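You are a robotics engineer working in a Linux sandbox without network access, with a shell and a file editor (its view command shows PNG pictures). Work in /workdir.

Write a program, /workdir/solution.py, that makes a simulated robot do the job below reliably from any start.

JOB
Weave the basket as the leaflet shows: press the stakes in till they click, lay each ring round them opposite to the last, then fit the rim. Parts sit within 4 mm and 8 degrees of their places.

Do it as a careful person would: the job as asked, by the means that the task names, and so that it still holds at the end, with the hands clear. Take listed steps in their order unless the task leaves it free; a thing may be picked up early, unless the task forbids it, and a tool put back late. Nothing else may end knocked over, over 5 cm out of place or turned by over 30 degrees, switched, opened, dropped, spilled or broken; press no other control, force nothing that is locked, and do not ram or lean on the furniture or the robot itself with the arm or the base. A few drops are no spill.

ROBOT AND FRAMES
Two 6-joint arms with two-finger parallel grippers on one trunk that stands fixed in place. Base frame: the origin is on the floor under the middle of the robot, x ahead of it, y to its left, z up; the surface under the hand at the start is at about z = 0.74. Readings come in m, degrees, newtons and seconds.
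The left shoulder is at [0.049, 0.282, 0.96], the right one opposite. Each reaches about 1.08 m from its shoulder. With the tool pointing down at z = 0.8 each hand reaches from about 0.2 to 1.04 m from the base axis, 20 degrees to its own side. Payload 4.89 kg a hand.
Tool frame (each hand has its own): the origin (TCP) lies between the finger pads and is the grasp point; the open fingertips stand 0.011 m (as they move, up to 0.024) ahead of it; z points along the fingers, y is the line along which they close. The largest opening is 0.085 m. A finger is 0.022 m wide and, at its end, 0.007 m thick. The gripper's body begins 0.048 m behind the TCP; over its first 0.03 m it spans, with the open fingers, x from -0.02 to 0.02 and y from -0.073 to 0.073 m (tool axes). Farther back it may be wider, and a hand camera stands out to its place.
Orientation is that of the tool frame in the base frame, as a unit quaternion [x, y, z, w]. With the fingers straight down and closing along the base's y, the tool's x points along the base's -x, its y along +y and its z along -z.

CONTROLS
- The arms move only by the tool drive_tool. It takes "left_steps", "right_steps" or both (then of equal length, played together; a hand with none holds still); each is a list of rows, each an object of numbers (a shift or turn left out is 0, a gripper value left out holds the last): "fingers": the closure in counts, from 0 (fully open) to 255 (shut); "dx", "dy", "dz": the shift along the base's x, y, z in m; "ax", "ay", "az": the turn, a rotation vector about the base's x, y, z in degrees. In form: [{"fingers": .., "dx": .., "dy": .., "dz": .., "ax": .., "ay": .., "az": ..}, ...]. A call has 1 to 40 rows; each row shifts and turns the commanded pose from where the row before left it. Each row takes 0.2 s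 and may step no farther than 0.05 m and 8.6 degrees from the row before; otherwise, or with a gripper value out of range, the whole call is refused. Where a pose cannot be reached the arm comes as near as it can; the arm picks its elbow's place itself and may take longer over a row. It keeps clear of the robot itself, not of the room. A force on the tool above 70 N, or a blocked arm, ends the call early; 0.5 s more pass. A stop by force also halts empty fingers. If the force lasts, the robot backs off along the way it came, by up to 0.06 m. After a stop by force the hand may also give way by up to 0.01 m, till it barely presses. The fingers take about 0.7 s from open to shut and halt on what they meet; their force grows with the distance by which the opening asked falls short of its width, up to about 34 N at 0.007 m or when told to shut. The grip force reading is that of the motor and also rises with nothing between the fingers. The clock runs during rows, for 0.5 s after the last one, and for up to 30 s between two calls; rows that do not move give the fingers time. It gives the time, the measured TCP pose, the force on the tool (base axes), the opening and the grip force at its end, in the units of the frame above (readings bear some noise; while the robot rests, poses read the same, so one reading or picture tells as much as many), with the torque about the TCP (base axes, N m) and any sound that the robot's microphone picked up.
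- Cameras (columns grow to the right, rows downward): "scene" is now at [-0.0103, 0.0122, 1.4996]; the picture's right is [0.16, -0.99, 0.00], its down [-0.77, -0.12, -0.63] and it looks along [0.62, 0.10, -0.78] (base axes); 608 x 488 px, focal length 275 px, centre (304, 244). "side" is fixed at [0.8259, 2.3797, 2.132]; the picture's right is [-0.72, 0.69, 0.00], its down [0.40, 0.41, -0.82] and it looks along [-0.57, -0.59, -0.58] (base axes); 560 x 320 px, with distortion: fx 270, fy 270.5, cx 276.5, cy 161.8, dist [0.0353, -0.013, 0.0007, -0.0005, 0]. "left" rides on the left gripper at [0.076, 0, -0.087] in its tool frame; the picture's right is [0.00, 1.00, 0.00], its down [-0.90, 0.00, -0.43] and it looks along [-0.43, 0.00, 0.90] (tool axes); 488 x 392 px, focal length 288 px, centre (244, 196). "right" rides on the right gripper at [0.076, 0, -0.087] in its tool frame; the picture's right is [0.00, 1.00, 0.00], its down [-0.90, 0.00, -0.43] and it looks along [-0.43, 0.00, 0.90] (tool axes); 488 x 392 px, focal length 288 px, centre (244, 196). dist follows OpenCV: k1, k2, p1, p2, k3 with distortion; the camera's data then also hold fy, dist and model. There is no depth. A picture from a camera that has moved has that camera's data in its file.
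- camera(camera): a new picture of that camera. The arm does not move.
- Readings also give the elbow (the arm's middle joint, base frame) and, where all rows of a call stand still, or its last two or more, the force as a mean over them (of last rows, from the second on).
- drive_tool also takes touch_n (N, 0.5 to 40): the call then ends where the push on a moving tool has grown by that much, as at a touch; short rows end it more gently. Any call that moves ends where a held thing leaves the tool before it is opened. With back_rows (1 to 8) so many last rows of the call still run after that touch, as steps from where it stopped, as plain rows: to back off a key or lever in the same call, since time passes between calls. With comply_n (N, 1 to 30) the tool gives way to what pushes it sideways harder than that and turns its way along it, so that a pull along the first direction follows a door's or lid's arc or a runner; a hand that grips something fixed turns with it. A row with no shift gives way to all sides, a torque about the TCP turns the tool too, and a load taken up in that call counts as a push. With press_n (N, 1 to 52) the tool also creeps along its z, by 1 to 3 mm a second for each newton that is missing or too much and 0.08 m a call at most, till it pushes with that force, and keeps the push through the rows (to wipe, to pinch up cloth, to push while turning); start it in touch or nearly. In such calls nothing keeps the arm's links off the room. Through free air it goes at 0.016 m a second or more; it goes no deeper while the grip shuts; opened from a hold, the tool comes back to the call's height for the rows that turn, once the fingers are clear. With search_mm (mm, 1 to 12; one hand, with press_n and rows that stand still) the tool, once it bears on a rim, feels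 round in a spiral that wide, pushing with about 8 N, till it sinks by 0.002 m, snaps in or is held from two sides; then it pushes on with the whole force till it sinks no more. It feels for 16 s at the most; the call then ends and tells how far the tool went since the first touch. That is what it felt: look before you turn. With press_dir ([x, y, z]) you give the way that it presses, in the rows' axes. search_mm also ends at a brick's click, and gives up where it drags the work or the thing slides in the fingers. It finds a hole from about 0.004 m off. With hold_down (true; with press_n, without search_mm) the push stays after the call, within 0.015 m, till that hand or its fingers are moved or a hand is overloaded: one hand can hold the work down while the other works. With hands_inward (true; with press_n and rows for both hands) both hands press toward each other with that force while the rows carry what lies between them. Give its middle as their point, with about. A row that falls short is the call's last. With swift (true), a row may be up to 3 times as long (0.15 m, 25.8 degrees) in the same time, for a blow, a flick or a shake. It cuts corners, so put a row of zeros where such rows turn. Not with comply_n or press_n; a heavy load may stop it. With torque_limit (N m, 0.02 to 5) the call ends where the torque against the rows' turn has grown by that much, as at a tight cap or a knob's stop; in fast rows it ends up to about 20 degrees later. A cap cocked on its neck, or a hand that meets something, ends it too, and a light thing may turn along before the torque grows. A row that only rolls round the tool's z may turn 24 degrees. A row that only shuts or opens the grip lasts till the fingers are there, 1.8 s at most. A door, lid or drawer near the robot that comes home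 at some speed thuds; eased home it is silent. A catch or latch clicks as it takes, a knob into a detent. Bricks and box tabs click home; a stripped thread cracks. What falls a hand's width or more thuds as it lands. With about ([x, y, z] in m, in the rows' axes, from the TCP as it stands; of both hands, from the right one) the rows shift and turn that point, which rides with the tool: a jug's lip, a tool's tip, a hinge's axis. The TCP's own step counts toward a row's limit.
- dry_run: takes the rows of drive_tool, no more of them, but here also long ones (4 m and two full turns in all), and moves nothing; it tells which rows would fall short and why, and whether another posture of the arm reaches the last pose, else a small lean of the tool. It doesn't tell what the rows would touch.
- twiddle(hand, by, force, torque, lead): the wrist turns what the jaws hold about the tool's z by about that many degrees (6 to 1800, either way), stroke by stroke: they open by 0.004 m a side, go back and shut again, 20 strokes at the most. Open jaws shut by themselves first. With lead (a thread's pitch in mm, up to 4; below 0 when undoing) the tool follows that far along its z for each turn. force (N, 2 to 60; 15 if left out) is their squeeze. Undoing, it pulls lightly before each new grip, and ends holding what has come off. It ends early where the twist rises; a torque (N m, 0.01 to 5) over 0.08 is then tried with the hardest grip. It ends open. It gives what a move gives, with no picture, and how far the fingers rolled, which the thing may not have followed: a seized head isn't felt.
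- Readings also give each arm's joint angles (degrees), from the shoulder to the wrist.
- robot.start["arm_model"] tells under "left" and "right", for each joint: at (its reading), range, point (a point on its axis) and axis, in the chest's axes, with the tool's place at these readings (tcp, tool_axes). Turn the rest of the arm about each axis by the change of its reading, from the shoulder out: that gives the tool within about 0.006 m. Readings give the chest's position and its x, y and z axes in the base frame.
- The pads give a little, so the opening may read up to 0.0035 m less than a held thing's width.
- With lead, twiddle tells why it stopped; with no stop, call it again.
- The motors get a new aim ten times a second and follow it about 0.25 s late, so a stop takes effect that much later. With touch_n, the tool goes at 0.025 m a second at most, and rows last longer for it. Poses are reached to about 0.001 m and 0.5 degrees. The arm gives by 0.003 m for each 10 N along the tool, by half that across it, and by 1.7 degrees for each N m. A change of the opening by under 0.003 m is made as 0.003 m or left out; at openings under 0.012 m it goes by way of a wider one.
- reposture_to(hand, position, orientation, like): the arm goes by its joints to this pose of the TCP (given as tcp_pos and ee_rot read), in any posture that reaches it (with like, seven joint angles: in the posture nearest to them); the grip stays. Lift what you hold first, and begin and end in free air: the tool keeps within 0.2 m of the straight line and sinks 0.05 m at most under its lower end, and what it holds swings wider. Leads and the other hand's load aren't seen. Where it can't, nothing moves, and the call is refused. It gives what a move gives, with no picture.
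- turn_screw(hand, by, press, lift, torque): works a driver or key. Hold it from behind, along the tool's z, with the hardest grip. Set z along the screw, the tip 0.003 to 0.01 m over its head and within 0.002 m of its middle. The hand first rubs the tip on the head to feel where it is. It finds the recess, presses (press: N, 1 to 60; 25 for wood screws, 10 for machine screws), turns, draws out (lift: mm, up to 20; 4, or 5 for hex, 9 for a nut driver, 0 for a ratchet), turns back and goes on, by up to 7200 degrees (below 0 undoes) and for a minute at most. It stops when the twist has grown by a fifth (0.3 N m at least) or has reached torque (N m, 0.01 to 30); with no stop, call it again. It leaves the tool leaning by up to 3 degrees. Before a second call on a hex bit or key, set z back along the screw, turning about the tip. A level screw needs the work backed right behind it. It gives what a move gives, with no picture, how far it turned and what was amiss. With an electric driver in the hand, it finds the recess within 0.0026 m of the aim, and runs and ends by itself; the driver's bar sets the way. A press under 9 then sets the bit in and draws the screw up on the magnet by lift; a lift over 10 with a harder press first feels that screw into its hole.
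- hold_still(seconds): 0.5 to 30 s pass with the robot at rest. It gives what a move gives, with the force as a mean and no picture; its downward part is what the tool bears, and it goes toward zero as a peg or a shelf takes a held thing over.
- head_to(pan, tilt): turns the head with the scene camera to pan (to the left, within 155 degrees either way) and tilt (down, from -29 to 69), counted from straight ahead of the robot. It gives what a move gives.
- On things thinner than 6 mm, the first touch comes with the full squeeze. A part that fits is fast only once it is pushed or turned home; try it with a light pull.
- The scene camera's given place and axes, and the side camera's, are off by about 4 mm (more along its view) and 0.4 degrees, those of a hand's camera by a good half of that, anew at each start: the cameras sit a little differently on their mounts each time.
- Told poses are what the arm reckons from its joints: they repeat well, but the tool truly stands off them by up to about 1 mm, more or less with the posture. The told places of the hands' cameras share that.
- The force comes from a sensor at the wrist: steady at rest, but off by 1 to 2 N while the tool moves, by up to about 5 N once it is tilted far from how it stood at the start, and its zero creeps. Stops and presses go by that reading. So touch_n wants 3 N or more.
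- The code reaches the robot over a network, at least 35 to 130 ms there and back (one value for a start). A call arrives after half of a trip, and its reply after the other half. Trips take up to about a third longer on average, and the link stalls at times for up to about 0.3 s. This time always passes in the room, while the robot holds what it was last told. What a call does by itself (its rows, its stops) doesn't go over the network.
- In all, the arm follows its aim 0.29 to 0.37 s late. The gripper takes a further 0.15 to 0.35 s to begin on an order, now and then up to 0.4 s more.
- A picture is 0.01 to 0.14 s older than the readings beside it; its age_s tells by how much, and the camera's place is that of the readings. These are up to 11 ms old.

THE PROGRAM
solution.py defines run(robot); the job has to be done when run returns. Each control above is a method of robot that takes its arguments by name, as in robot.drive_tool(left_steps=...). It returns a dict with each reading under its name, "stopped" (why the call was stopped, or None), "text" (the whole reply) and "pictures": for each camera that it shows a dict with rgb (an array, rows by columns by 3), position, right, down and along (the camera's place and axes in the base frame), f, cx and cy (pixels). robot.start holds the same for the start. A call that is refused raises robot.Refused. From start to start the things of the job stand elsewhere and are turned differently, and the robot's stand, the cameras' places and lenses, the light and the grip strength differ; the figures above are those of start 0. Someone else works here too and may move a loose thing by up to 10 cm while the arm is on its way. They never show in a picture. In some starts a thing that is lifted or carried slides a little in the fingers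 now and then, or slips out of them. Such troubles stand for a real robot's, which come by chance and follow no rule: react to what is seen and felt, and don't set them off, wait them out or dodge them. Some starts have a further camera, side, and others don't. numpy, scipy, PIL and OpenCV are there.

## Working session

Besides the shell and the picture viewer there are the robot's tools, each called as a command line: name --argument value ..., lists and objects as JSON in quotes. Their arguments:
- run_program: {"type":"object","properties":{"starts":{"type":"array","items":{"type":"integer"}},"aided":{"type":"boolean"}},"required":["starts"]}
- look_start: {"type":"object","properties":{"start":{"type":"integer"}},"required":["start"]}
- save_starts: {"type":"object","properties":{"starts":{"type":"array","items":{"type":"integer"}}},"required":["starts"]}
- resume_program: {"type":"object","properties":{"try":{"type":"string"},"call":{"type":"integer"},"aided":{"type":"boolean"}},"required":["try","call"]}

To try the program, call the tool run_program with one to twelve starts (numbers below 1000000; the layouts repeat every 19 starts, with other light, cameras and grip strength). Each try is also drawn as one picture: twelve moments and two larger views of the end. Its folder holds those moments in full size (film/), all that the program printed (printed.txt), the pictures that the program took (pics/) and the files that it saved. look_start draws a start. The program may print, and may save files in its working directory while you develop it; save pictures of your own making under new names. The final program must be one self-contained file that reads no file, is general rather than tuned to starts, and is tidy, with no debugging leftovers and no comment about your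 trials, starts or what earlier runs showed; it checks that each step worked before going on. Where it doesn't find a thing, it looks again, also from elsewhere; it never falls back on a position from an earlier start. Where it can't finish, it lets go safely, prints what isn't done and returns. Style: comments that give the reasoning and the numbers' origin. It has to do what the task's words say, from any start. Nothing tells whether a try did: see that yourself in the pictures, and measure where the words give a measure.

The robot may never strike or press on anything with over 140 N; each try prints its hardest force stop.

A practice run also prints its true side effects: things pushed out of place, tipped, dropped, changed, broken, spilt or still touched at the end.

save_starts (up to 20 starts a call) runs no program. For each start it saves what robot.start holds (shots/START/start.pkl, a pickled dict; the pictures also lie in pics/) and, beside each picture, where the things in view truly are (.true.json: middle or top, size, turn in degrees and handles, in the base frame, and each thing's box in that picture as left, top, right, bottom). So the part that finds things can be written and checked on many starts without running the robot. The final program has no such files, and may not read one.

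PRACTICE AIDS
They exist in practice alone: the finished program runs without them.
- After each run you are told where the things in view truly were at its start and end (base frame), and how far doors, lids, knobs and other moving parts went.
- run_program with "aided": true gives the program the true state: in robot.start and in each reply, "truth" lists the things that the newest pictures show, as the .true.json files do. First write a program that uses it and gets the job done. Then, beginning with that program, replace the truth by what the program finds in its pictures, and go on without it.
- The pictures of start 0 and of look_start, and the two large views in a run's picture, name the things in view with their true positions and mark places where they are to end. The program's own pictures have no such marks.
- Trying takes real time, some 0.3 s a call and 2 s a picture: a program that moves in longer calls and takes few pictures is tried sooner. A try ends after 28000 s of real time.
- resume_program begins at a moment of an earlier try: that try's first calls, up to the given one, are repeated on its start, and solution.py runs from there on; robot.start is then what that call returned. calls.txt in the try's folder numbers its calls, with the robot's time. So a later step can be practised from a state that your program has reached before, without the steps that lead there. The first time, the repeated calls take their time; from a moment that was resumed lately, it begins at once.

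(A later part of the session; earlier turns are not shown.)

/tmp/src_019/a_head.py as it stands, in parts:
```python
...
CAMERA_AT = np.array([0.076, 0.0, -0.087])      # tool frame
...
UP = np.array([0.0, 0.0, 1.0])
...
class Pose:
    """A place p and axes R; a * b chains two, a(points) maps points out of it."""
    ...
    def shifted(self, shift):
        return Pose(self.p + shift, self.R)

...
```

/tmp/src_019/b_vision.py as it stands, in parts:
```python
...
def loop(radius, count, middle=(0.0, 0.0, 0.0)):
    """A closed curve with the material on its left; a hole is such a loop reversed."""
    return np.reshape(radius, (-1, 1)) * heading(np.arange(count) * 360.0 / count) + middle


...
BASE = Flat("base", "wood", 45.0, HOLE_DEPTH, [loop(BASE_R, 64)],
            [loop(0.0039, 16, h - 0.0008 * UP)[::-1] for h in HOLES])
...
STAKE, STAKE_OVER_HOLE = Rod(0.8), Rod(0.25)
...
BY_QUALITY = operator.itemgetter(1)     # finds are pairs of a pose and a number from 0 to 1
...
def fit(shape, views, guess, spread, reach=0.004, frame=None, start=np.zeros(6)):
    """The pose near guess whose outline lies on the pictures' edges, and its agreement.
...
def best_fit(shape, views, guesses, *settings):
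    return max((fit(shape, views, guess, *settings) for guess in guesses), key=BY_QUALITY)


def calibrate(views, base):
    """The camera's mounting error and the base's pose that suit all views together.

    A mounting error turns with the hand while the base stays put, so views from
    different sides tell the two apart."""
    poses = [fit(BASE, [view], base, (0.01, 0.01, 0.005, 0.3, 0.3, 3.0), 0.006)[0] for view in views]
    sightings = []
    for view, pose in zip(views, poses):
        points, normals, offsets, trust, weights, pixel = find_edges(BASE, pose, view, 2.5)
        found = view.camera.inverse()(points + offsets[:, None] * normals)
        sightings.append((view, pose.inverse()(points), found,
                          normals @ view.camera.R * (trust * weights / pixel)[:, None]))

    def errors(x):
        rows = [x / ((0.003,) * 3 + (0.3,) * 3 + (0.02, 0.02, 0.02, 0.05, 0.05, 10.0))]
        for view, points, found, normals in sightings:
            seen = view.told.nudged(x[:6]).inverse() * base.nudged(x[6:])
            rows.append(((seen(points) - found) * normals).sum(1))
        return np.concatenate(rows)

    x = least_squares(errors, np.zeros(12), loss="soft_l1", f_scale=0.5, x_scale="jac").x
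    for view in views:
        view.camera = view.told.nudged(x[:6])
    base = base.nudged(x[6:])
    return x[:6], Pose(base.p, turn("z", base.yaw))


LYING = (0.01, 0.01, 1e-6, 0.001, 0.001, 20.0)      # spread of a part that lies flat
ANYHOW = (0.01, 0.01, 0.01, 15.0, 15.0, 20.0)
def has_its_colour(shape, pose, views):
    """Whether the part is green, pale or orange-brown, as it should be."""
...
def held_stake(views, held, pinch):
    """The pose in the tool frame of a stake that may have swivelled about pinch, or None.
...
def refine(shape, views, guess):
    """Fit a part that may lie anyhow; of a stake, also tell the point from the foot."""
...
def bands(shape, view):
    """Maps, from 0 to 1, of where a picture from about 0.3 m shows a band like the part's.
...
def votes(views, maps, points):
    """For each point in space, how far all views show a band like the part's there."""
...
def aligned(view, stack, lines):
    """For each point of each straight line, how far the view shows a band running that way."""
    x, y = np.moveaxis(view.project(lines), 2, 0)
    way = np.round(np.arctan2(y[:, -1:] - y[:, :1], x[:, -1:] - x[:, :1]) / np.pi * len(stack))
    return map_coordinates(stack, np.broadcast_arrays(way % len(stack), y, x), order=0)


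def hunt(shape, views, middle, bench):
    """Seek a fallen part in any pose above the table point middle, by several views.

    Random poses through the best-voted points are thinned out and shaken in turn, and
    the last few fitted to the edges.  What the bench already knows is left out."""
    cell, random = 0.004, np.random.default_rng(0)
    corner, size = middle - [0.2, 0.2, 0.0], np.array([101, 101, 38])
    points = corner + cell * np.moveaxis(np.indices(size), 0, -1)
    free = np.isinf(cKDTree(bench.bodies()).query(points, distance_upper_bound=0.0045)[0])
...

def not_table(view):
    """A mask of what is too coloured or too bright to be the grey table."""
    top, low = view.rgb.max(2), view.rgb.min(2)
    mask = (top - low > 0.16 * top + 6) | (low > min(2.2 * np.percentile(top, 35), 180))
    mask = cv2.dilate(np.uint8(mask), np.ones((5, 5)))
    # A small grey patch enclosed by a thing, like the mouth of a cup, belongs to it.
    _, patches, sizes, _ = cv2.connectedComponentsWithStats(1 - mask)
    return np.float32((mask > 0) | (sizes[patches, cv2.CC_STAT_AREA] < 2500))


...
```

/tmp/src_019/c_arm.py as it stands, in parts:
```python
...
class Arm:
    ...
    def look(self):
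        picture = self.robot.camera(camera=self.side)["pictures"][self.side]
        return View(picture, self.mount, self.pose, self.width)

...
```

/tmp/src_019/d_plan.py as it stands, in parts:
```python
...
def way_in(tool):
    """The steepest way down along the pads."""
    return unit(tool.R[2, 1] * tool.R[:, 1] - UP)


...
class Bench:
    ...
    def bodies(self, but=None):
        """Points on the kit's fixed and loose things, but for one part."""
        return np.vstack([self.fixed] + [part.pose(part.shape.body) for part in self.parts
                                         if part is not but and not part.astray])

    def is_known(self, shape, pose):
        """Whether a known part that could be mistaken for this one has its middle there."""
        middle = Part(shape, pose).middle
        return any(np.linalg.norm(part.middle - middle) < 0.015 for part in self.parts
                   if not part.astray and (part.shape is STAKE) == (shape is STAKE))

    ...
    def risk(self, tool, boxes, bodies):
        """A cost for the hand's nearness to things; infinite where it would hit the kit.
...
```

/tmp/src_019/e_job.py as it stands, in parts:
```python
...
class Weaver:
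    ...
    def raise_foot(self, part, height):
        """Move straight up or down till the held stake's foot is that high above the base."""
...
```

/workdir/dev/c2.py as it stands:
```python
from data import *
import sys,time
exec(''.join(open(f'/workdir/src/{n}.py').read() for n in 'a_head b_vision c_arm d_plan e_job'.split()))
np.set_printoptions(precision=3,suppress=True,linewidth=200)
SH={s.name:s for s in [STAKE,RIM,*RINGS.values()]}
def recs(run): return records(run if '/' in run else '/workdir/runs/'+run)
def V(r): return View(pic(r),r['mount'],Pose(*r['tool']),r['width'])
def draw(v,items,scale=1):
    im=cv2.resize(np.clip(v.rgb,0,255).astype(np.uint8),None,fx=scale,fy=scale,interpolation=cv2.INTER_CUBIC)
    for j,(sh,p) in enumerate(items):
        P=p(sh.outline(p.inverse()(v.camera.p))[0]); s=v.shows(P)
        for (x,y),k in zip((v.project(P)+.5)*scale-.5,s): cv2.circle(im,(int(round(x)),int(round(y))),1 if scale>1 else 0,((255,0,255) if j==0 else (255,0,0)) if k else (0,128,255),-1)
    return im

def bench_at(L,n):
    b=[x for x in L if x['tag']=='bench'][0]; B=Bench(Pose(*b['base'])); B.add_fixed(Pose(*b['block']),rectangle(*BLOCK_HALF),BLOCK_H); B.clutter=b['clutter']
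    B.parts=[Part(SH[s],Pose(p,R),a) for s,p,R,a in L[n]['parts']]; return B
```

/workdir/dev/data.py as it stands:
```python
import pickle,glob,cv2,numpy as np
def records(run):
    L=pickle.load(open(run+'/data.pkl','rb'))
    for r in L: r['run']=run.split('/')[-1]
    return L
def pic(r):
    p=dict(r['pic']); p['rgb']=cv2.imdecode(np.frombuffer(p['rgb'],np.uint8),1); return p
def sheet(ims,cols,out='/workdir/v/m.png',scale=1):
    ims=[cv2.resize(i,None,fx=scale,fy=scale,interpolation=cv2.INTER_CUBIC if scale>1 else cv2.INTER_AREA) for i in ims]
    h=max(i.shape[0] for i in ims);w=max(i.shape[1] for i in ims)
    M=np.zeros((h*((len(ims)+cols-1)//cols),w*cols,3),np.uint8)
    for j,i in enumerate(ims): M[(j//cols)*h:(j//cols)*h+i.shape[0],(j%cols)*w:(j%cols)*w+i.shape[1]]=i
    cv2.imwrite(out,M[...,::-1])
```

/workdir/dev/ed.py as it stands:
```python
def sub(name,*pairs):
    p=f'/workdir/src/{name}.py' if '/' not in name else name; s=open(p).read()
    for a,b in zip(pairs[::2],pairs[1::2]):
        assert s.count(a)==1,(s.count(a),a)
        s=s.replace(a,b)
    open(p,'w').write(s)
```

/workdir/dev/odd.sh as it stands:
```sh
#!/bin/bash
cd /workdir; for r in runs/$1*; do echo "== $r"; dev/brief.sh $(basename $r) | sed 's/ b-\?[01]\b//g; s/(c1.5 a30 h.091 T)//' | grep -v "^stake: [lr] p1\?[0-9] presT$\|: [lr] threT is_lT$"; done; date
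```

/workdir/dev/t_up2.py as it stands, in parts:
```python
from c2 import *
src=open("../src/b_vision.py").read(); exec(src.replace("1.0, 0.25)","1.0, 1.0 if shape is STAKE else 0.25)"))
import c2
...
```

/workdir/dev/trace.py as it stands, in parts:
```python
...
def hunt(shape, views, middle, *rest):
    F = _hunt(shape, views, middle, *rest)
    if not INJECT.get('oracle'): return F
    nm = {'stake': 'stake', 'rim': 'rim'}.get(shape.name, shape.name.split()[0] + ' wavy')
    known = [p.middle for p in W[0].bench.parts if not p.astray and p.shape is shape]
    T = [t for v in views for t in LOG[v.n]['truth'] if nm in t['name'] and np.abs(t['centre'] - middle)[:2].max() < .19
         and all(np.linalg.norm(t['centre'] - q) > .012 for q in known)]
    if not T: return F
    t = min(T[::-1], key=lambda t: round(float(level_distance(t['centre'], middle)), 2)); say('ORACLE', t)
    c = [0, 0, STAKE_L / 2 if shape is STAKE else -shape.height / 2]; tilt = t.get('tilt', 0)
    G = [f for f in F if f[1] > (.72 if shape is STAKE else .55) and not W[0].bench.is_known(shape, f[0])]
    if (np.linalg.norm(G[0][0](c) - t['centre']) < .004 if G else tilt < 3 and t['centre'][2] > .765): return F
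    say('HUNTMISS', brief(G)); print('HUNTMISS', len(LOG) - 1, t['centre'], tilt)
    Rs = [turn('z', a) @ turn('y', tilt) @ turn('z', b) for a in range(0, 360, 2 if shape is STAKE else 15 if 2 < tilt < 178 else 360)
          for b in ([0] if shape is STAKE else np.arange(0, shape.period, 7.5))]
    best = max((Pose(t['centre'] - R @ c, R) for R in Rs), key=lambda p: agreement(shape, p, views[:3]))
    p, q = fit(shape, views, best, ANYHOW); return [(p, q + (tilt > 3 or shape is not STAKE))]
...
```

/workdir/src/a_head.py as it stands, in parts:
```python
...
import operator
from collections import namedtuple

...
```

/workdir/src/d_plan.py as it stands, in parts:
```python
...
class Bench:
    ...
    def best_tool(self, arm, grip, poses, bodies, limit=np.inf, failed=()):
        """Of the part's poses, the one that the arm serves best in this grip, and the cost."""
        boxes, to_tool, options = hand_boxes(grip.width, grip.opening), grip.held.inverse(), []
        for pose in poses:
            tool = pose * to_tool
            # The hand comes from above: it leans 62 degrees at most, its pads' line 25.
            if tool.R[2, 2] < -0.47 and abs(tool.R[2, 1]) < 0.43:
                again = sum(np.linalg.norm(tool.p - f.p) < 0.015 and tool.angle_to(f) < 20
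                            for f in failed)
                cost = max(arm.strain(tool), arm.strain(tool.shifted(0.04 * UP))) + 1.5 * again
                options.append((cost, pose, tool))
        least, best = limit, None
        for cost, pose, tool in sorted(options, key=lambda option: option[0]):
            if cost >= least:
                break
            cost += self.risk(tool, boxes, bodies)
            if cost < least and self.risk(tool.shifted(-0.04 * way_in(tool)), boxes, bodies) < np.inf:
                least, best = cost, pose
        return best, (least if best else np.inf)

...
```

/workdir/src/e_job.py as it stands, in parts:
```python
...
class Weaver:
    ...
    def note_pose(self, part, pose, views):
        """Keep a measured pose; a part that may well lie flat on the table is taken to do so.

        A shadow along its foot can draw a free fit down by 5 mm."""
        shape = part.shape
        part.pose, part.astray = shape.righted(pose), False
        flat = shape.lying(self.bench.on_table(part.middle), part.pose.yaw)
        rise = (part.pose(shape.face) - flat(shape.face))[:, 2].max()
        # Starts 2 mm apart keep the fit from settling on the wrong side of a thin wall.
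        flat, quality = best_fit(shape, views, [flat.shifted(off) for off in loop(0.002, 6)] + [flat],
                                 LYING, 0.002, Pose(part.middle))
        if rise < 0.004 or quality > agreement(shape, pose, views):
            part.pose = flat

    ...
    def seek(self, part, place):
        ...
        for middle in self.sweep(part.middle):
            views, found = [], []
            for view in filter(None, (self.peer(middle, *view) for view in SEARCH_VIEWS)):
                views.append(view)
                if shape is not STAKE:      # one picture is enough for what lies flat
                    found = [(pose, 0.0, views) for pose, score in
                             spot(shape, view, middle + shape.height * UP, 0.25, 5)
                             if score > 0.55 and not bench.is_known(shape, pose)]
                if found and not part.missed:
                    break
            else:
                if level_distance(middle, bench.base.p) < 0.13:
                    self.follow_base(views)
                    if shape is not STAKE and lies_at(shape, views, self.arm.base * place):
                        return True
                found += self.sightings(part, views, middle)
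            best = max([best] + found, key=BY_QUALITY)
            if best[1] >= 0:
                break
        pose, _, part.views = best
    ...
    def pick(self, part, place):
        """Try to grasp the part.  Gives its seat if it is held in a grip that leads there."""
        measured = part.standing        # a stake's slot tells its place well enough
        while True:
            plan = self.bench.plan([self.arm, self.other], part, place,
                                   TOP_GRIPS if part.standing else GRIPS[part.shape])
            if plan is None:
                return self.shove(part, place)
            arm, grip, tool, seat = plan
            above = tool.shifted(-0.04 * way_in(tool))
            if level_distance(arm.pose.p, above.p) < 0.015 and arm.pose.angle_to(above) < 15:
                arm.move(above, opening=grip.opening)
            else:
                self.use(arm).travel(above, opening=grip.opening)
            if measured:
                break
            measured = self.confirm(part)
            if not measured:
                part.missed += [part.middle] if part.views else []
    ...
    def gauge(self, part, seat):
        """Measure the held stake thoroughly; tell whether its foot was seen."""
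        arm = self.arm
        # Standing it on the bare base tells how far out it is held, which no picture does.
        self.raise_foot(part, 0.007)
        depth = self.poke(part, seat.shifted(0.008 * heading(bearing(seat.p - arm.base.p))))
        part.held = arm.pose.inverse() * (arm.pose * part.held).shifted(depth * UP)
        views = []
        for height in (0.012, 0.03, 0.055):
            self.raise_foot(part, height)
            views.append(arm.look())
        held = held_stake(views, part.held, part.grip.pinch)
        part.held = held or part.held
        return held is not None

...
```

```bash
cd /workdir && grep -l "gauge = False" runs/019*/log.txt; grep -B16 "gauge = False" runs/019_start20/log.txt | cut -c1-170 | grep -v drive; grep -B4 -A6 "confirm = False" runs/019_start20/log.txt | cut -c1-170
```

```text
runs/019_start20/log.txt
    look 52
    >follow_base (V52) = P[0.6554 0.0156 0.7678] y-0 t0
    >poke <stake [ 0.8521 -0.1785  0.7991] t0 y0> P[0.6838 0.0438 0.7558] y-15 t0
    <poke = 0.000
    >gauge <stake [ 0.8521 -0.1785  0.7991] t0 y0> P[0.6838 0.0438 0.7558] y-15 t0
      >poke <stake [ 0.8521 -0.1785  0.7991] t0 y0> P[0.6896 0.0493 0.7558] y-15 t0
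      <poke = 0.000
      look 53
      look 54
      look 55
      >held_stake = None
    <gauge = False
--
    look 62
    >follow_base (V62) = P[0.6554 0.0158 0.7678] y-0 t0
    >poke <stake [ 0.5649 -0.1383  0.7931] t2 y3> P[0.6838 0.044  0.7558] y-15 t0
    <poke = 0.000
    >gauge <stake [ 0.5649 -0.1383  0.7931] t2 y3> P[0.6838 0.044  0.7558] y-15 t0
      >poke <stake [ 0.5649 -0.1383  0.7931] t2 y3> P[0.6896 0.0495 0.7558] y-15 t0
      <poke = 0.000
      look 63
      look 64
      look 65
      >held_stake = None
    <gauge = False
  >pick <orange ring [ 0.6282 -0.2563  0.7496] t0 y-45> P[0.   0.   0.08] y-45 t0
    >plan = (right, G(pinch[0.   0.   0.01] w0.076 c0.0 a0 h-0.003 True), P[ 0.6282 -0.2348  0.7561] y90 t180, P[0.   0.   0.08] y-45 t0)
    >confirm <orange ring [ 0.6282 -0.2563  0.7496] t0 y-45>
      look 134
    <confirm = False
  <pick = None
  >seek <orange ring [ 0.6282 -0.2563  0.7496] t0 y-45 astray> P[0.   0.   0.08] y-45 t0
    look 135
  <seek = False
  >pick <orange ring [ 0.5902 -0.2488  0.7496] t0 y-44> P[0.   0.   0.08] y-45 t0
    >plan = (right, G(pinch[0.   0.   0.01] w0.076 c0.0 a0 h-0.003 True), P[ 0.6117 -0.2486  0.7561] y1 t180, P[0.   0.   0.08] y-45 t0)
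```

```bash
cd /workdir/dev && grep -A10 "^base" ../runs/019_start20/log.txt | cut -c1-120; python - <<'E'
from c2 import *
L=recs('019_start20')
sheet([draw(V(L[n]),[],3)[330:750,560:900] for n in (52,53,54,55,62,63,64,65)],4,scale=.8)
E
```

```text
base P[0.6549 0.0171 0.7676] y0 t0 block P[ 0.8303 -0.1987  0.7656] y0 t0 ['P[0.6546 0.0176 0.7673] y0 t0', 'P[0.6551 0.
<green ring [ 0.492  -0.027   0.7496] t0 y23>
<orange ring [0.5745 0.1447 0.7496] t0 y12>
<orange ring [0.7097 0.1572 0.7496] t0 y-45>
<green ring [ 0.71   -0.1229  0.7496] t0 y39>
<orange ring [ 0.7161 -0.2504  0.7496] t0 y-7>
<white ring [0.709  0.2831 0.7496] t0 y7>
<white ring [0.5886 0.283  0.7496] t0 y-38>
<orange ring [ 0.6282 -0.2563  0.7496] t0 y-45>
<rim [0.8088 0.0179 0.7476] t0 y10>
>install <stake [ 0.8078 -0.1389  0.7991] t0 y0> P[-0.0283  0.0283 -0.012 ] y0 t0
```

View /workdir/v/m.png

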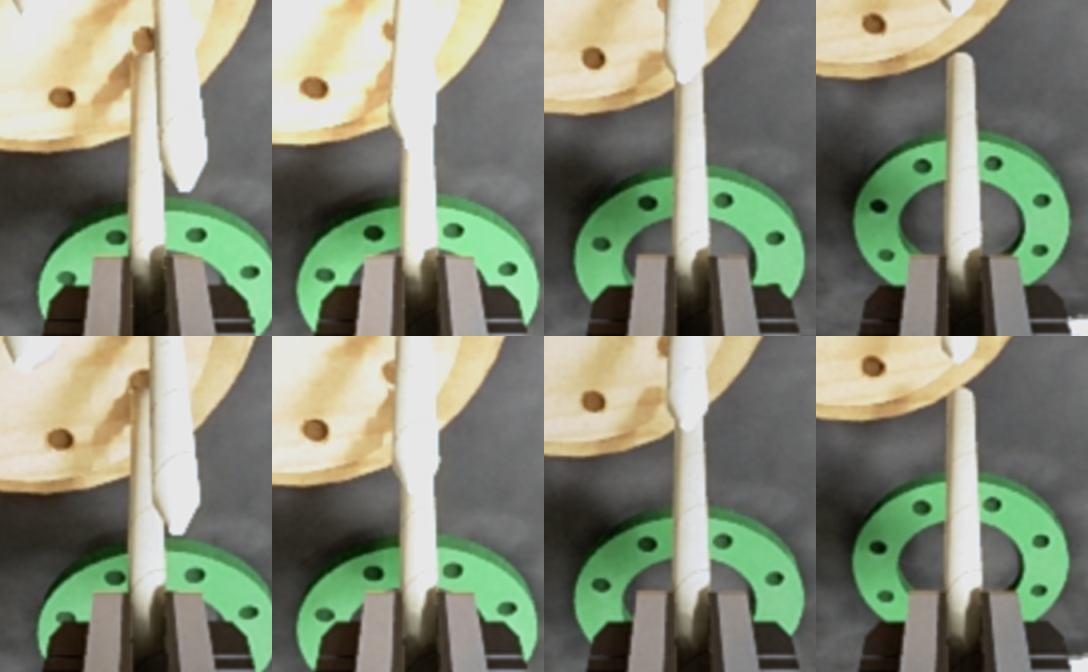

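```bash
cd /workdir && PYTHONPATH=dev python - <<'E'
from ed import *
sub('e_job','''        views = []
        for height in (0.012, 0.03, 0.055):
            self.raise_foot(part, height)
            views.append(arm.look())
        held = held_stake(views, part.held, part.grip.pinch)
''','''        # The pictures are taken from heights at which no other stake hides the foot.
        sight = np.linspace(arm.pose(CAMERA_AT), arm.pose(part.held.p), 60)
        things, views = cKDTree(self.bench.bodies(part)), []
        for height in np.arange(0.012, 0.16, 0.02):
            if len(views) < 3 and things.query(sight + height * UP)[0].min() > 0.004:
                self.raise_foot(part, height)
                views.append(arm.look())
        held = held_stake(views, part.held, part.grip.pinch)
''','''        # Starts 2 mm apart keep the fit from settling on the wrong side of a thin wall.
        flat, quality = best_fit(shape, views, [flat.shifted(off) for off in loop(0.002, 6)] + [flat],
                                 LYING, 0.002, Pose(part.middle))
''','''        # Guesses 2 mm apart keep the fit from settling on the wrong side of a thin wall.
        guesses = [flat] + [flat.shifted(off) for off in loop(0.002, 6)]
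        flat, quality = best_fit(shape, views, guesses, LYING, 0.002, Pose(part.middle))
''','''                if found and not part.missed:
                    break
            else:
                if level_distance''','''                if found and not part.missed:
                    break
            if len(views) >= 3 and (part.missed or not found):
                if level_distance''')
sub('b_vision','''    poses = [fit(BASE, [view], base, (0.01, 0.01, 0.005, 0.3, 0.3, 3.0), 0.006)[0] for view in views]
    sightings = []
    for view, pose in zip(views, poses):
''','''    sightings = []
    for view in views:
        pose, _ = fit(BASE, [view], base, (0.01, 0.01, 0.005, 0.3, 0.3, 3.0), 0.006)
''')
sub('d_plan','''            if cost < least and self.risk(tool.shifted(-0.04 * way_in(tool)), boxes, bodies) < np.inf:''',
'''            above = tool.shifted(-0.04 * way_in(tool))
            if cost < least and self.risk(above, boxes, bodies) < np.inf:''')
s=open('src/b_vision.py').read()
a=s.index('def hunt('); b=s.index('def not_table(')
s=s[:a]+'''def poses_through(shape, seeds, random):
    """For each seed a random pose, as middle and axes, in which the part passes through it."""
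    count = len(seeds)
    # A ring mostly comes to rest nearly flat.  A stake is laid through a second seed.
    slope = random.normal(0, 1, count) * random.choice([3.0, 15.0, 45.0], count)
    spin, yaw = random.uniform(0, 360, (2, count))
    if shape is STAKE:
        chords = seeds[random.integers(count, size=(count, 8))] - seeds[:, None]
        chosen = np.abs(np.linalg.norm(chords, axis=2) - 0.05).argmin(1)
        x, y, z = chords[np.arange(count), chosen].T
        slope, yaw = np.degrees([np.arctan2(np.hypot(x, y), z), np.arctan2(y, x)])
    axes = Rotation.from_euler("zyz", np.c_[spin, slope, yaw], degrees=True).as_matrix()
    offsets = random.choice(shape.inside - shape.inside.mean(0), count)
    return seeds - np.einsum("nij,nj->ni", axes, offsets), axes


def thinned(middles, scores):
    """The best 300, but only five from any 2 cm cube, lest one false lead crowd out the rest."""
    taken, best = Counter(), []
    for i in np.argsort(-scores)[:6000]:
        cube = tuple(np.int32(middles[i] // 0.02))
        taken[cube] += 1
        if taken[cube] <= 5:
            best.append(i)
    return best[:300]


def hunt(shape, views, middle, bench):
    """Seek a fallen part in any pose above the table point middle, by several views.

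    Random poses through the best-voted points are thinned out and shaken in turn, and
    the last few fitted to the edges.  What the bench already knows is left out."""
    cell, corner, random = 0.004, middle - [0.2, 0.2, 0.0], np.random.default_rng(0)
    points = corner + cell * np.moveaxis(np.indices((101, 101, 38)), 0, -1)
    free = np.isinf(cKDTree(bench.bodies()).query(points, distance_upper_bound=0.0045)[0])
    free &= cKDTree(bench.clutter[:, :2]).query(points[:, :, :1, :2])[0] > 0.008
    free = np.pad(np.float32(free[1:-1, 1:-1, 1:-1]), 1)
    maps = [bands(shape, view) for view in views]
    volume = free * votes(views, maps, points)
    chance = volume.ravel() ** 5 + 1e-12
    seeds = random.choice(points.reshape(-1, 3), 40000, p=chance / chance.sum())
    middles, axes = poses_through(shape, seeds, random)
    probes, centre = shape.inside[::max(1, len(shape.inside) // 25)], shape.inside.mean(0)
    for blur in (2.0, 1.4, 1.0, 0.8, 0.6, 0.4):
        at = middles[:, None] + (probes - centre) @ axes.transpose(0, 2, 1)
        scores = map_coordinates(free if shape is STAKE else volume, ((at - corner) / cell).T,
                                 order=1).T
        if shape is STAKE:
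            scores *= sum(np.sqrt(aligned(*pair, at)) for pair in zip(views, maps)) ** 2
        best = thinned(middles, scores.mean(1))
        leads = [Pose(middles[i] - axes[i] @ centre, axes[i]) for i in best]
        shake = random.normal(0, blur, (len(best), 40, 6)) * (np.arange(40) > 0)[:, None]
        shake, best = shake.reshape(-1, 6), np.repeat(best, 40)
        slides = shake[:, :3] * (0.002, 0.002, 0.012 if shape is STAKE else 0.002)
        middles = middles[best] + np.einsum("nij,nj->ni", axes[best], slides)
        axes = Rotation.from_rotvec(3 * shake[:, 3:], degrees=True).as_matrix() @ axes[best]
    rough = []
    while leads and len(rough) < 30:
        rough.append(fit(shape, views, leads[0], ANYHOW))
        tried = cKDTree(leads[0](shape.inside))
        leads = [pose for pose in leads if tried.query(pose(probes))[0].mean() > 0.005]
    rough = [pose for pose, _ in sorted(rough, key=BY_QUALITY, reverse=True)
             if has_its_colour(shape, pose, views) and not bench.is_known(shape, pose)]
    return [refine(shape, views, pose) for pose in rough[:5]]


'''+s[b:]
open('src/b_vision.py','w').write(s)
sub('a_head','import namedtuple','import Counter, namedtuple')
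E
cat >> dev/c2.py <<'E'
_h=hunt
def hunt(*a): return sorted(_h(*a),key=BY_QUALITY,reverse=True)
E
sed -i 's/    F = _hunt(shape, views, middle, \*rest)/    F = sorted(_hunt(shape, views, middle, *rest), key=BY_QUALITY, reverse=True)/' dev/trace.py
dev/build.sh; cd dev; python t_hunt.py '019*' '017*' '014*' | grep -v "\[([0-3], [7-9].)"
```

```text
ok 753 0.8
019_start22 21 [(1, 0)] [(86, 70), (87, 66), (48, 62)]
019_start22 28 [(1, 0)] [(182, 57), (193, 55), (134, 53)]
019_start22 56 [(1, 0)] [(76, 64), (78, 61), (84, 61)]
019_start23 58 [(0, 0)] [(167, 41), (197, 39), (158, 37)]
019_start23 78 [(21, 34)] [(149, 40), (151, 39), (143, 38)]
019_start23 90 [(155, 34)] [(8, 70), (18, 61), (65, 49)]
017_start21 108 [(43, 80)] [(1, 45), (21, 41), (21, 40)]
017_start33 30 [(31, 0)] [(170, 76), (3, 60), (3, 59)]
017_start33 43 [(16, 24)] [(0, 67), (2, 67), (3, 65)]
/014_start3 78 [(43, 77)] [(1, 55), (3, 50), (4, 48)]
/014_start6 51 [(49, 14)] [(161, 91), (0, 88), (0, 88)]
23 negatives [(97, 't21', 60), (96, 't21', 32), (95, 't24', 74), (93, 't19', 105), (92, 't30', 95), (89, 't24', 67), (76, 'rt2', 98), (68, 'rt2', 92), (62, 'rt6', 129), (55, 'rt6', 123), (53, 'rt2', 110), (50, 'rt6', 118), (47, 'rt6', 143), (44, 'rt6', 112)]
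```

```bash
cd /workdir && dev/odd.sh 019_start23 | cut -c1-260 | head -9; cd dev; python - <<'E'
from c2 import *
for run,n,nm in (('019_start23',78,'stake'),('017_start21',108,'rim')):
    L=recs(run); print([t for t in L[L[n]['views'][0]]['truth'] if nm in t['name'] and t.get('tilt',0)>5])
E
```

```text
== runs/019_start23
stake: r DROP H.78t90 @[.629 .148 .771] t90 y132 l(c.2 a60 h.096 T) p-1 GT p11 presT
stake: l DROP H.77t90 @[.668 .118 .771] t90 y137 l(c.6 a90 h.063 F) nopick aside H.91t90 @[.413 .119 .742] t90 y0 l(c1.0 a60 h.074 T) p-1 GT p11 presT
stake: l DROP H.41t166 @[.852 -.077 .798] t0 y2 l p12 presT
stake: l DROP b-2 H.95t90 @[.597 -.026 .742] t90 y136 r(c1.1 a60 h.085 T) p0 GT b-2 p11 presT
stake: r DROP H.56t3 H.78t34 H.70t34 @[.637 .095 .819] t34 y132 r(c1.4 a45 h.030 T) r(c.4 a45 h.030 T) p0 GT b-2 p11 presT
green ring: l DROP @[.708 .001 .749] t0 y34 l threT is_lT
green ring: l DROP @[.531 .031 .749] t0 y10 l threT is_lT
white ring: l(c.0 a0 h-.003 F) nopick aside SLIP[.454 .201 .875] @[.494 .207 .749] t0 y3 l threT is_lT
[{'name': 'rolled paper stake', 'centre': [0.639, 0.092, 0.815], 'size': [0.007, 0.007, 0.111], 'yaw': 123.0, 'tilt': 34, 'foot_top_z': [0.767, 0.863]}]
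[{'name': 'basket rim', 'centre': [0.647, 0.121, 0.837], 'size': [0.1, 0.1, 0.008], 'yaw': -80.0, 'tilt': 80, 'foot_top_z': [0.768, 0.907]}]
```

```bash
cd /workdir && ls && wc -l solution.py src/*.py && awk 'length>100' solution.py | head && cat dev/build.sh
```

```text
dev
pics
runs
shots
solution.py
src
start0
v
  1598 solution.py
   131 src/a_head.py
   584 src/b_vision.py
   125 src/c_arm.py
   271 src/d_plan.py
   487 src/e_job.py
  3196 total
#!/bin/bash
cd /workdir; cat src/[a-e]_*.py > solution.py
if [ -n "$1" ]; then cat dev/trace.py >> solution.py; echo "INJECT = ${2:-dict()}" >> solution.py; fi
python -c "import time;t=time.time();exec(open('solution.py').read());print('ok',len(GRIPS[STAKE]),round(time.time()-t,1))"
```

```bash
cd /workdir && cat src/a_head.py src/c_arm.py
```

```text
"""Weave the basket: press in eight stakes, lay eight wavy rings, fit the rim.

Every part is found by fitting its known outline to the edges in a picture.  The
hand cameras are first calibrated on the holes of the base, because they sit
about 2 mm off their told place and a stake has only about 1 mm to spare.  A held
part is measured again just before it is put down, since it may have slid.
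Units are metres and degrees, in the robot's base frame unless said otherwise.
"""
import itertools
import operator
from collections import Counter, namedtuple

import cv2
import numpy as np
from scipy.ndimage import map_coordinates
from scipy.optimize import least_squares
from scipy.spatial import cKDTree
from scipy.spatial.transform import Rotation

# The leaflet's steps 3 to 10, from the bottom up.  Its first ring passes outside
# the stake at the front.
RING_ORDER = ("orange", "orange", "white", "green", "green", "white", "orange", "orange")

# The kit's sizes, measured in rectified close-up pictures.
TABLE_Z = 0.74              # as told; refined from the base's measured height
BASE_H = 0.028              # top of the base above the table
BASE_R = 0.053
STAND_R = 0.066             # the wider step under the base
CIRCLE_R = 0.040            # the eight holes of base and rim lie on this circle
HOLE_DEPTH = 0.012
STAKE_L, STAKE_R, STAKE_POINT = 0.111, 0.0035, 0.008
RING_WAVE, RING_WALL, RING_H = 0.00625, 0.0024, 0.010   # radius: CIRCLE_R + WAVE cos 4a
RIM_IN, RIM_OUT, RIM_H, RIM_HOLE_R = 0.030, 0.050, 0.008, 0.0042
BLOCK_HALF = (0.036, 0.075)  # the block that the stakes come in
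BLOCK_H, BLOCK_FLOOR = 0.026, 0.006
BLOCK_SLOTS = [(x, y) for x in (-0.022, 0.022) for y in (0.06, 0.02, -0.02, -0.06)]

# The robot, from its description and its arm model.
MAX_OPEN = 0.0853
CAMERA_AT = np.array([0.076, 0.0, -0.087])      # tool frame
CAMERA_AXIS = np.array([-0.43, 0.0, 0.903])
FINGERS_DOWN = np.diag([-1.0, 1.0, -1.0])
UP = np.array([0.0, 0.0, 1.0])
REACH = 0.810               # shoulder to wrist; the two links span 0.817
CLEAR_Z = TABLE_Z + 0.19    # the tallest things that a hand passes over stand 0.145 high


class Trouble(Exception):
    """A step cannot be done; the text says which."""


class Slipped(Exception):
    """The held part has left the fingers."""


# ---------------------------------------------------------------- geometry

def turn(axis, degrees):
    return Rotation.from_euler(axis, degrees, degrees=True).as_matrix()


def heading(degrees):
    """Level unit vector(s) at that angle from the x axis."""
    a = np.radians(degrees)
    return np.stack([np.cos(a), np.sin(a), np.zeros_like(a)], -1)


def bearing(vector):
    return float(np.degrees(np.arctan2(vector[1], vector[0])))


def wrap(angle, period=360.0):
    return (angle + period / 2) % period - period / 2


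def unit(v):
    return v / np.maximum(np.linalg.norm(v, axis=-1, keepdims=True), 1e-12)


def level_distance(a, b):
    return np.linalg.norm((np.asarray(a) - b)[..., :2], axis=-1)


def hand_axes(yaw, lean=0.0):
    """Tool axes with the fingers down, then swung by lean toward the direction yaw.

    The camera is on the side facing away from yaw."""
    return turn("z", yaw) @ turn("y", -lean) @ FINGERS_DOWN


class Pose:
    """A place p and axes R; a * b chains two, a(points) maps points out of it."""

    def __init__(self, p=(0.0, 0.0, 0.0), R=np.eye(3)):
        self.p, self.R = np.array(p, float), np.array(R, float)

    def __mul__(self, other):
        return Pose(self(other.p), self.R @ other.R)

    def __call__(self, points):
        return np.asarray(points) @ self.R.T + self.p

    def inverse(self):
        return Pose(-self.R.T @ self.p, self.R.T)

    def shifted(self, shift):
        return Pose(self.p + shift, self.R)

    def at_height(self, z):
        return Pose([self.p[0], self.p[1], z], self.R)

    def nudged(self, step):
        """Moved in its own axes by three shifts and a rotation vector."""
        return self * Pose(step[:3], Rotation.from_rotvec(step[3:], degrees=True).as_matrix())

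    def spun(self, degrees):
        return Pose(self.p, self.R @ turn("z", degrees))

    def angle_to(self, other):
        return float(np.degrees(Rotation.from_matrix(self.R.T @ other.R).magnitude()))

    @property
    def yaw(self):
        """The turn about the vertical, read from the y axis, which is kept about level."""
        return wrap(bearing(self.R[:, 1]) - 90.0)

    @property
    def tilt(self):
        return float(np.degrees(np.arccos(np.clip(self.R[2, 2], -1, 1))))


# -------------------------------------------------------------------- arms

class Arm:
    """One arm with its gripper and camera."""

    def __init__(self, robot, side):
        self.robot, self.side = robot, side
        self.outward = 1.0 if side == "left" else -1.0
        self.pivot = np.add(robot.start["chest position"],
                            robot.start["arm_model"][side]["point"][0])
        self.mount = np.zeros(6)    # the camera's true place, as a nudge of the told one
        self.base = None            # the basket's base as this arm reckons it
        self.holding = 0.0          # the width of what the fingers hold
        self.note(robot.start)

    def note(self, reply):
        self.pose = Pose(reply[self.side + "_tcp_pos"],
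                         Rotation.from_quat(reply[self.side + "_ee_rot"]).as_matrix())
        self.width = reply[self.side + "_grip_width"]
        self.stopped = reply["stopped"] or ""
        self.clicked = "snap" in str(reply.get("heard", ""))

    def drive(self, rows, **options):
        self.note(self.robot.drive_tool(**{self.side + "_steps": rows}, **options))
        shrunk = self.holding - self.width > min(0.003, self.holding / 2)
        if self.holding and (shrunk or "left the tool" in self.stopped):
            self.holding = 0.0
            raise Slipped

    def look(self):
        picture = self.robot.camera(camera=self.side)["pictures"][self.side]
        return View(picture, self.mount, self.pose, self.width)

    def facing(self, point):
        return bearing(point - self.pivot)

    def twist(self, pose):
        """The hand's yaw away from the arm's own plane: nearly the last joint's angle."""
        plane = self.facing(pose.p) + self.outward * 11.0   # the wrist is set 0.133 m inward
        return wrap(pose.yaw - plane)

    def wrist(self, pose):
        """How far the forearm's end is ahead of and above the shoulder (arm model's links)."""
        wrist = pose.p - 0.242 * pose.R[:, 2] - self.pivot
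        level = max(np.hypot(wrist[0], wrist[1]), 0.14)
        ahead = heading(bearing(wrist) + self.outward * np.degrees(np.arcsin(0.133 / level)))
        across = unit(np.array([-pose.R[2, 2], pose.R[:, 2] @ ahead]))
        return np.array([wrist @ ahead, wrist[2]]) - 0.1 * across

    def strain(self, pose):
        """A cost for stretching and twisting the arm so; infinite where it cannot."""
        wrist, twist = self.wrist(pose), abs(self.twist(pose))
        stretch = np.linalg.norm(wrist)
        if not 0.2 < stretch <= REACH or twist > 160 or self.pivot[2] + wrist[1] < CLEAR_Z + 0.03:
            return np.inf
        return 2.0 * stretch + 0.6 * (twist / 160) ** 2

    def drawn_in(self, pose):
        """The pose, brought toward the shoulder as far as the reach demands."""
        excess = np.linalg.norm(self.wrist(pose)) - REACH
        return pose.shifted(-1.15 * max(excess, 0.0) * heading(self.facing(pose.p)))

    def path(self, start, goal, step):
        """Poses along a straight line, turning the way that keeps off the wrist's stop."""
        needed = (self.twist(goal) - self.twist(start)
                  + wrap(self.facing(goal.p) - self.facing(start.p)))
        yaw = needed + wrap(goal.yaw - start.yaw - needed)
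        tilt = Rotation.from_matrix(turn("z", -yaw) @ goal.R @ start.R.T).as_rotvec(degrees=True)
        count = int(np.ceil(max(np.linalg.norm(goal.p - start.p) / step,
                                (abs(yaw) + np.linalg.norm(tilt)) / 8.0, 1)))
        return [self.drawn_in(Pose(
            start.p + share * (goal.p - start.p),
            turn("z", share * yaw) @ Pose().nudged(np.r_[0, 0, 0, share * tilt]).R @ start.R))
            for share in np.arange(1, count + 1) / count]

    def move(self, *goals, step=0.035, opening=None, **options):
        """Go through the poses; tell whether the last was come to without a stop."""
        poses = [self.pose]
        for goal in goals:
            poses += self.path(poses[-1], goal, step)
        steps = [np.r_[b.p - a.p, Rotation.from_matrix(b.R @ a.R.T).as_rotvec(degrees=True)]
                 for a, b in zip(poses, poses[1:])]
        # The arm lags by a third of a second: ease out, so that the reading is settled.
        steps[-1:] = [steps[-1] * share for share in (0.7, 0.3, 0.0)]
        rows = [dict(zip(("dx", "dy", "dz", "ax", "ay", "az"), map(float, s))) for s in steps]
        if opening is not None:
            rows[0]["fingers"] = self.counts(opening)
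        for first in range(0, len(rows), 40):
            self.drive(rows[first:first + 40], **options)
            if self.stopped:
                return False
        return np.linalg.norm(self.pose.p - goals[-1].p) < 0.004

    def settle(self, goal):
        """Take out what is left of a move's error, down to the joints' stiction."""
        for _ in range(2):
            if np.linalg.norm(self.pose.p - goal.p) > 0.0004 or self.pose.angle_to(goal) > 0.2:
                self.move(goal, step=0.005)

    def travel(self, goal, clear=CLEAR_Z, opening=None):
        """Go up to the height clear, across while the fingers are set, and down to the goal."""
        if self.pose.p[2] < clear - 0.005:
            self.move(self.pose.at_height(clear))
        return self.move(goal.at_height(max(goal.p[2], clear)), goal, opening=opening)

    @staticmethod
    def counts(opening):
        return int(round(255 * (1 - np.clip(opening / MAX_OPEN, 0, 1))))

    def fingers(self, opening):
        self.drive([{"fingers": self.counts(opening)}, {}])

    def viewpoint(self, target, distance, yaw, lean=0.0):
        """The pose that has the target in mid picture, seen yaw off the arm's own side."""
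        axes = hand_axes(self.facing(target) + yaw, lean)
        return self.drawn_in(Pose(target - axes @ (CAMERA_AT + distance * CAMERA_AXIS), axes))

    def park(self):
        """Wait before the own shoulder, out of the other arm's way and the head's view."""
        rest = Pose([self.pivot[0] + 0.31, self.pivot[1] + 0.16 * self.outward, TABLE_Z + 0.3],
                    FINGERS_DOWN)
        if np.linalg.norm(self.pose.p - rest.p) > 0.02:
            self.travel(rest, opening=MAX_OPEN)
```

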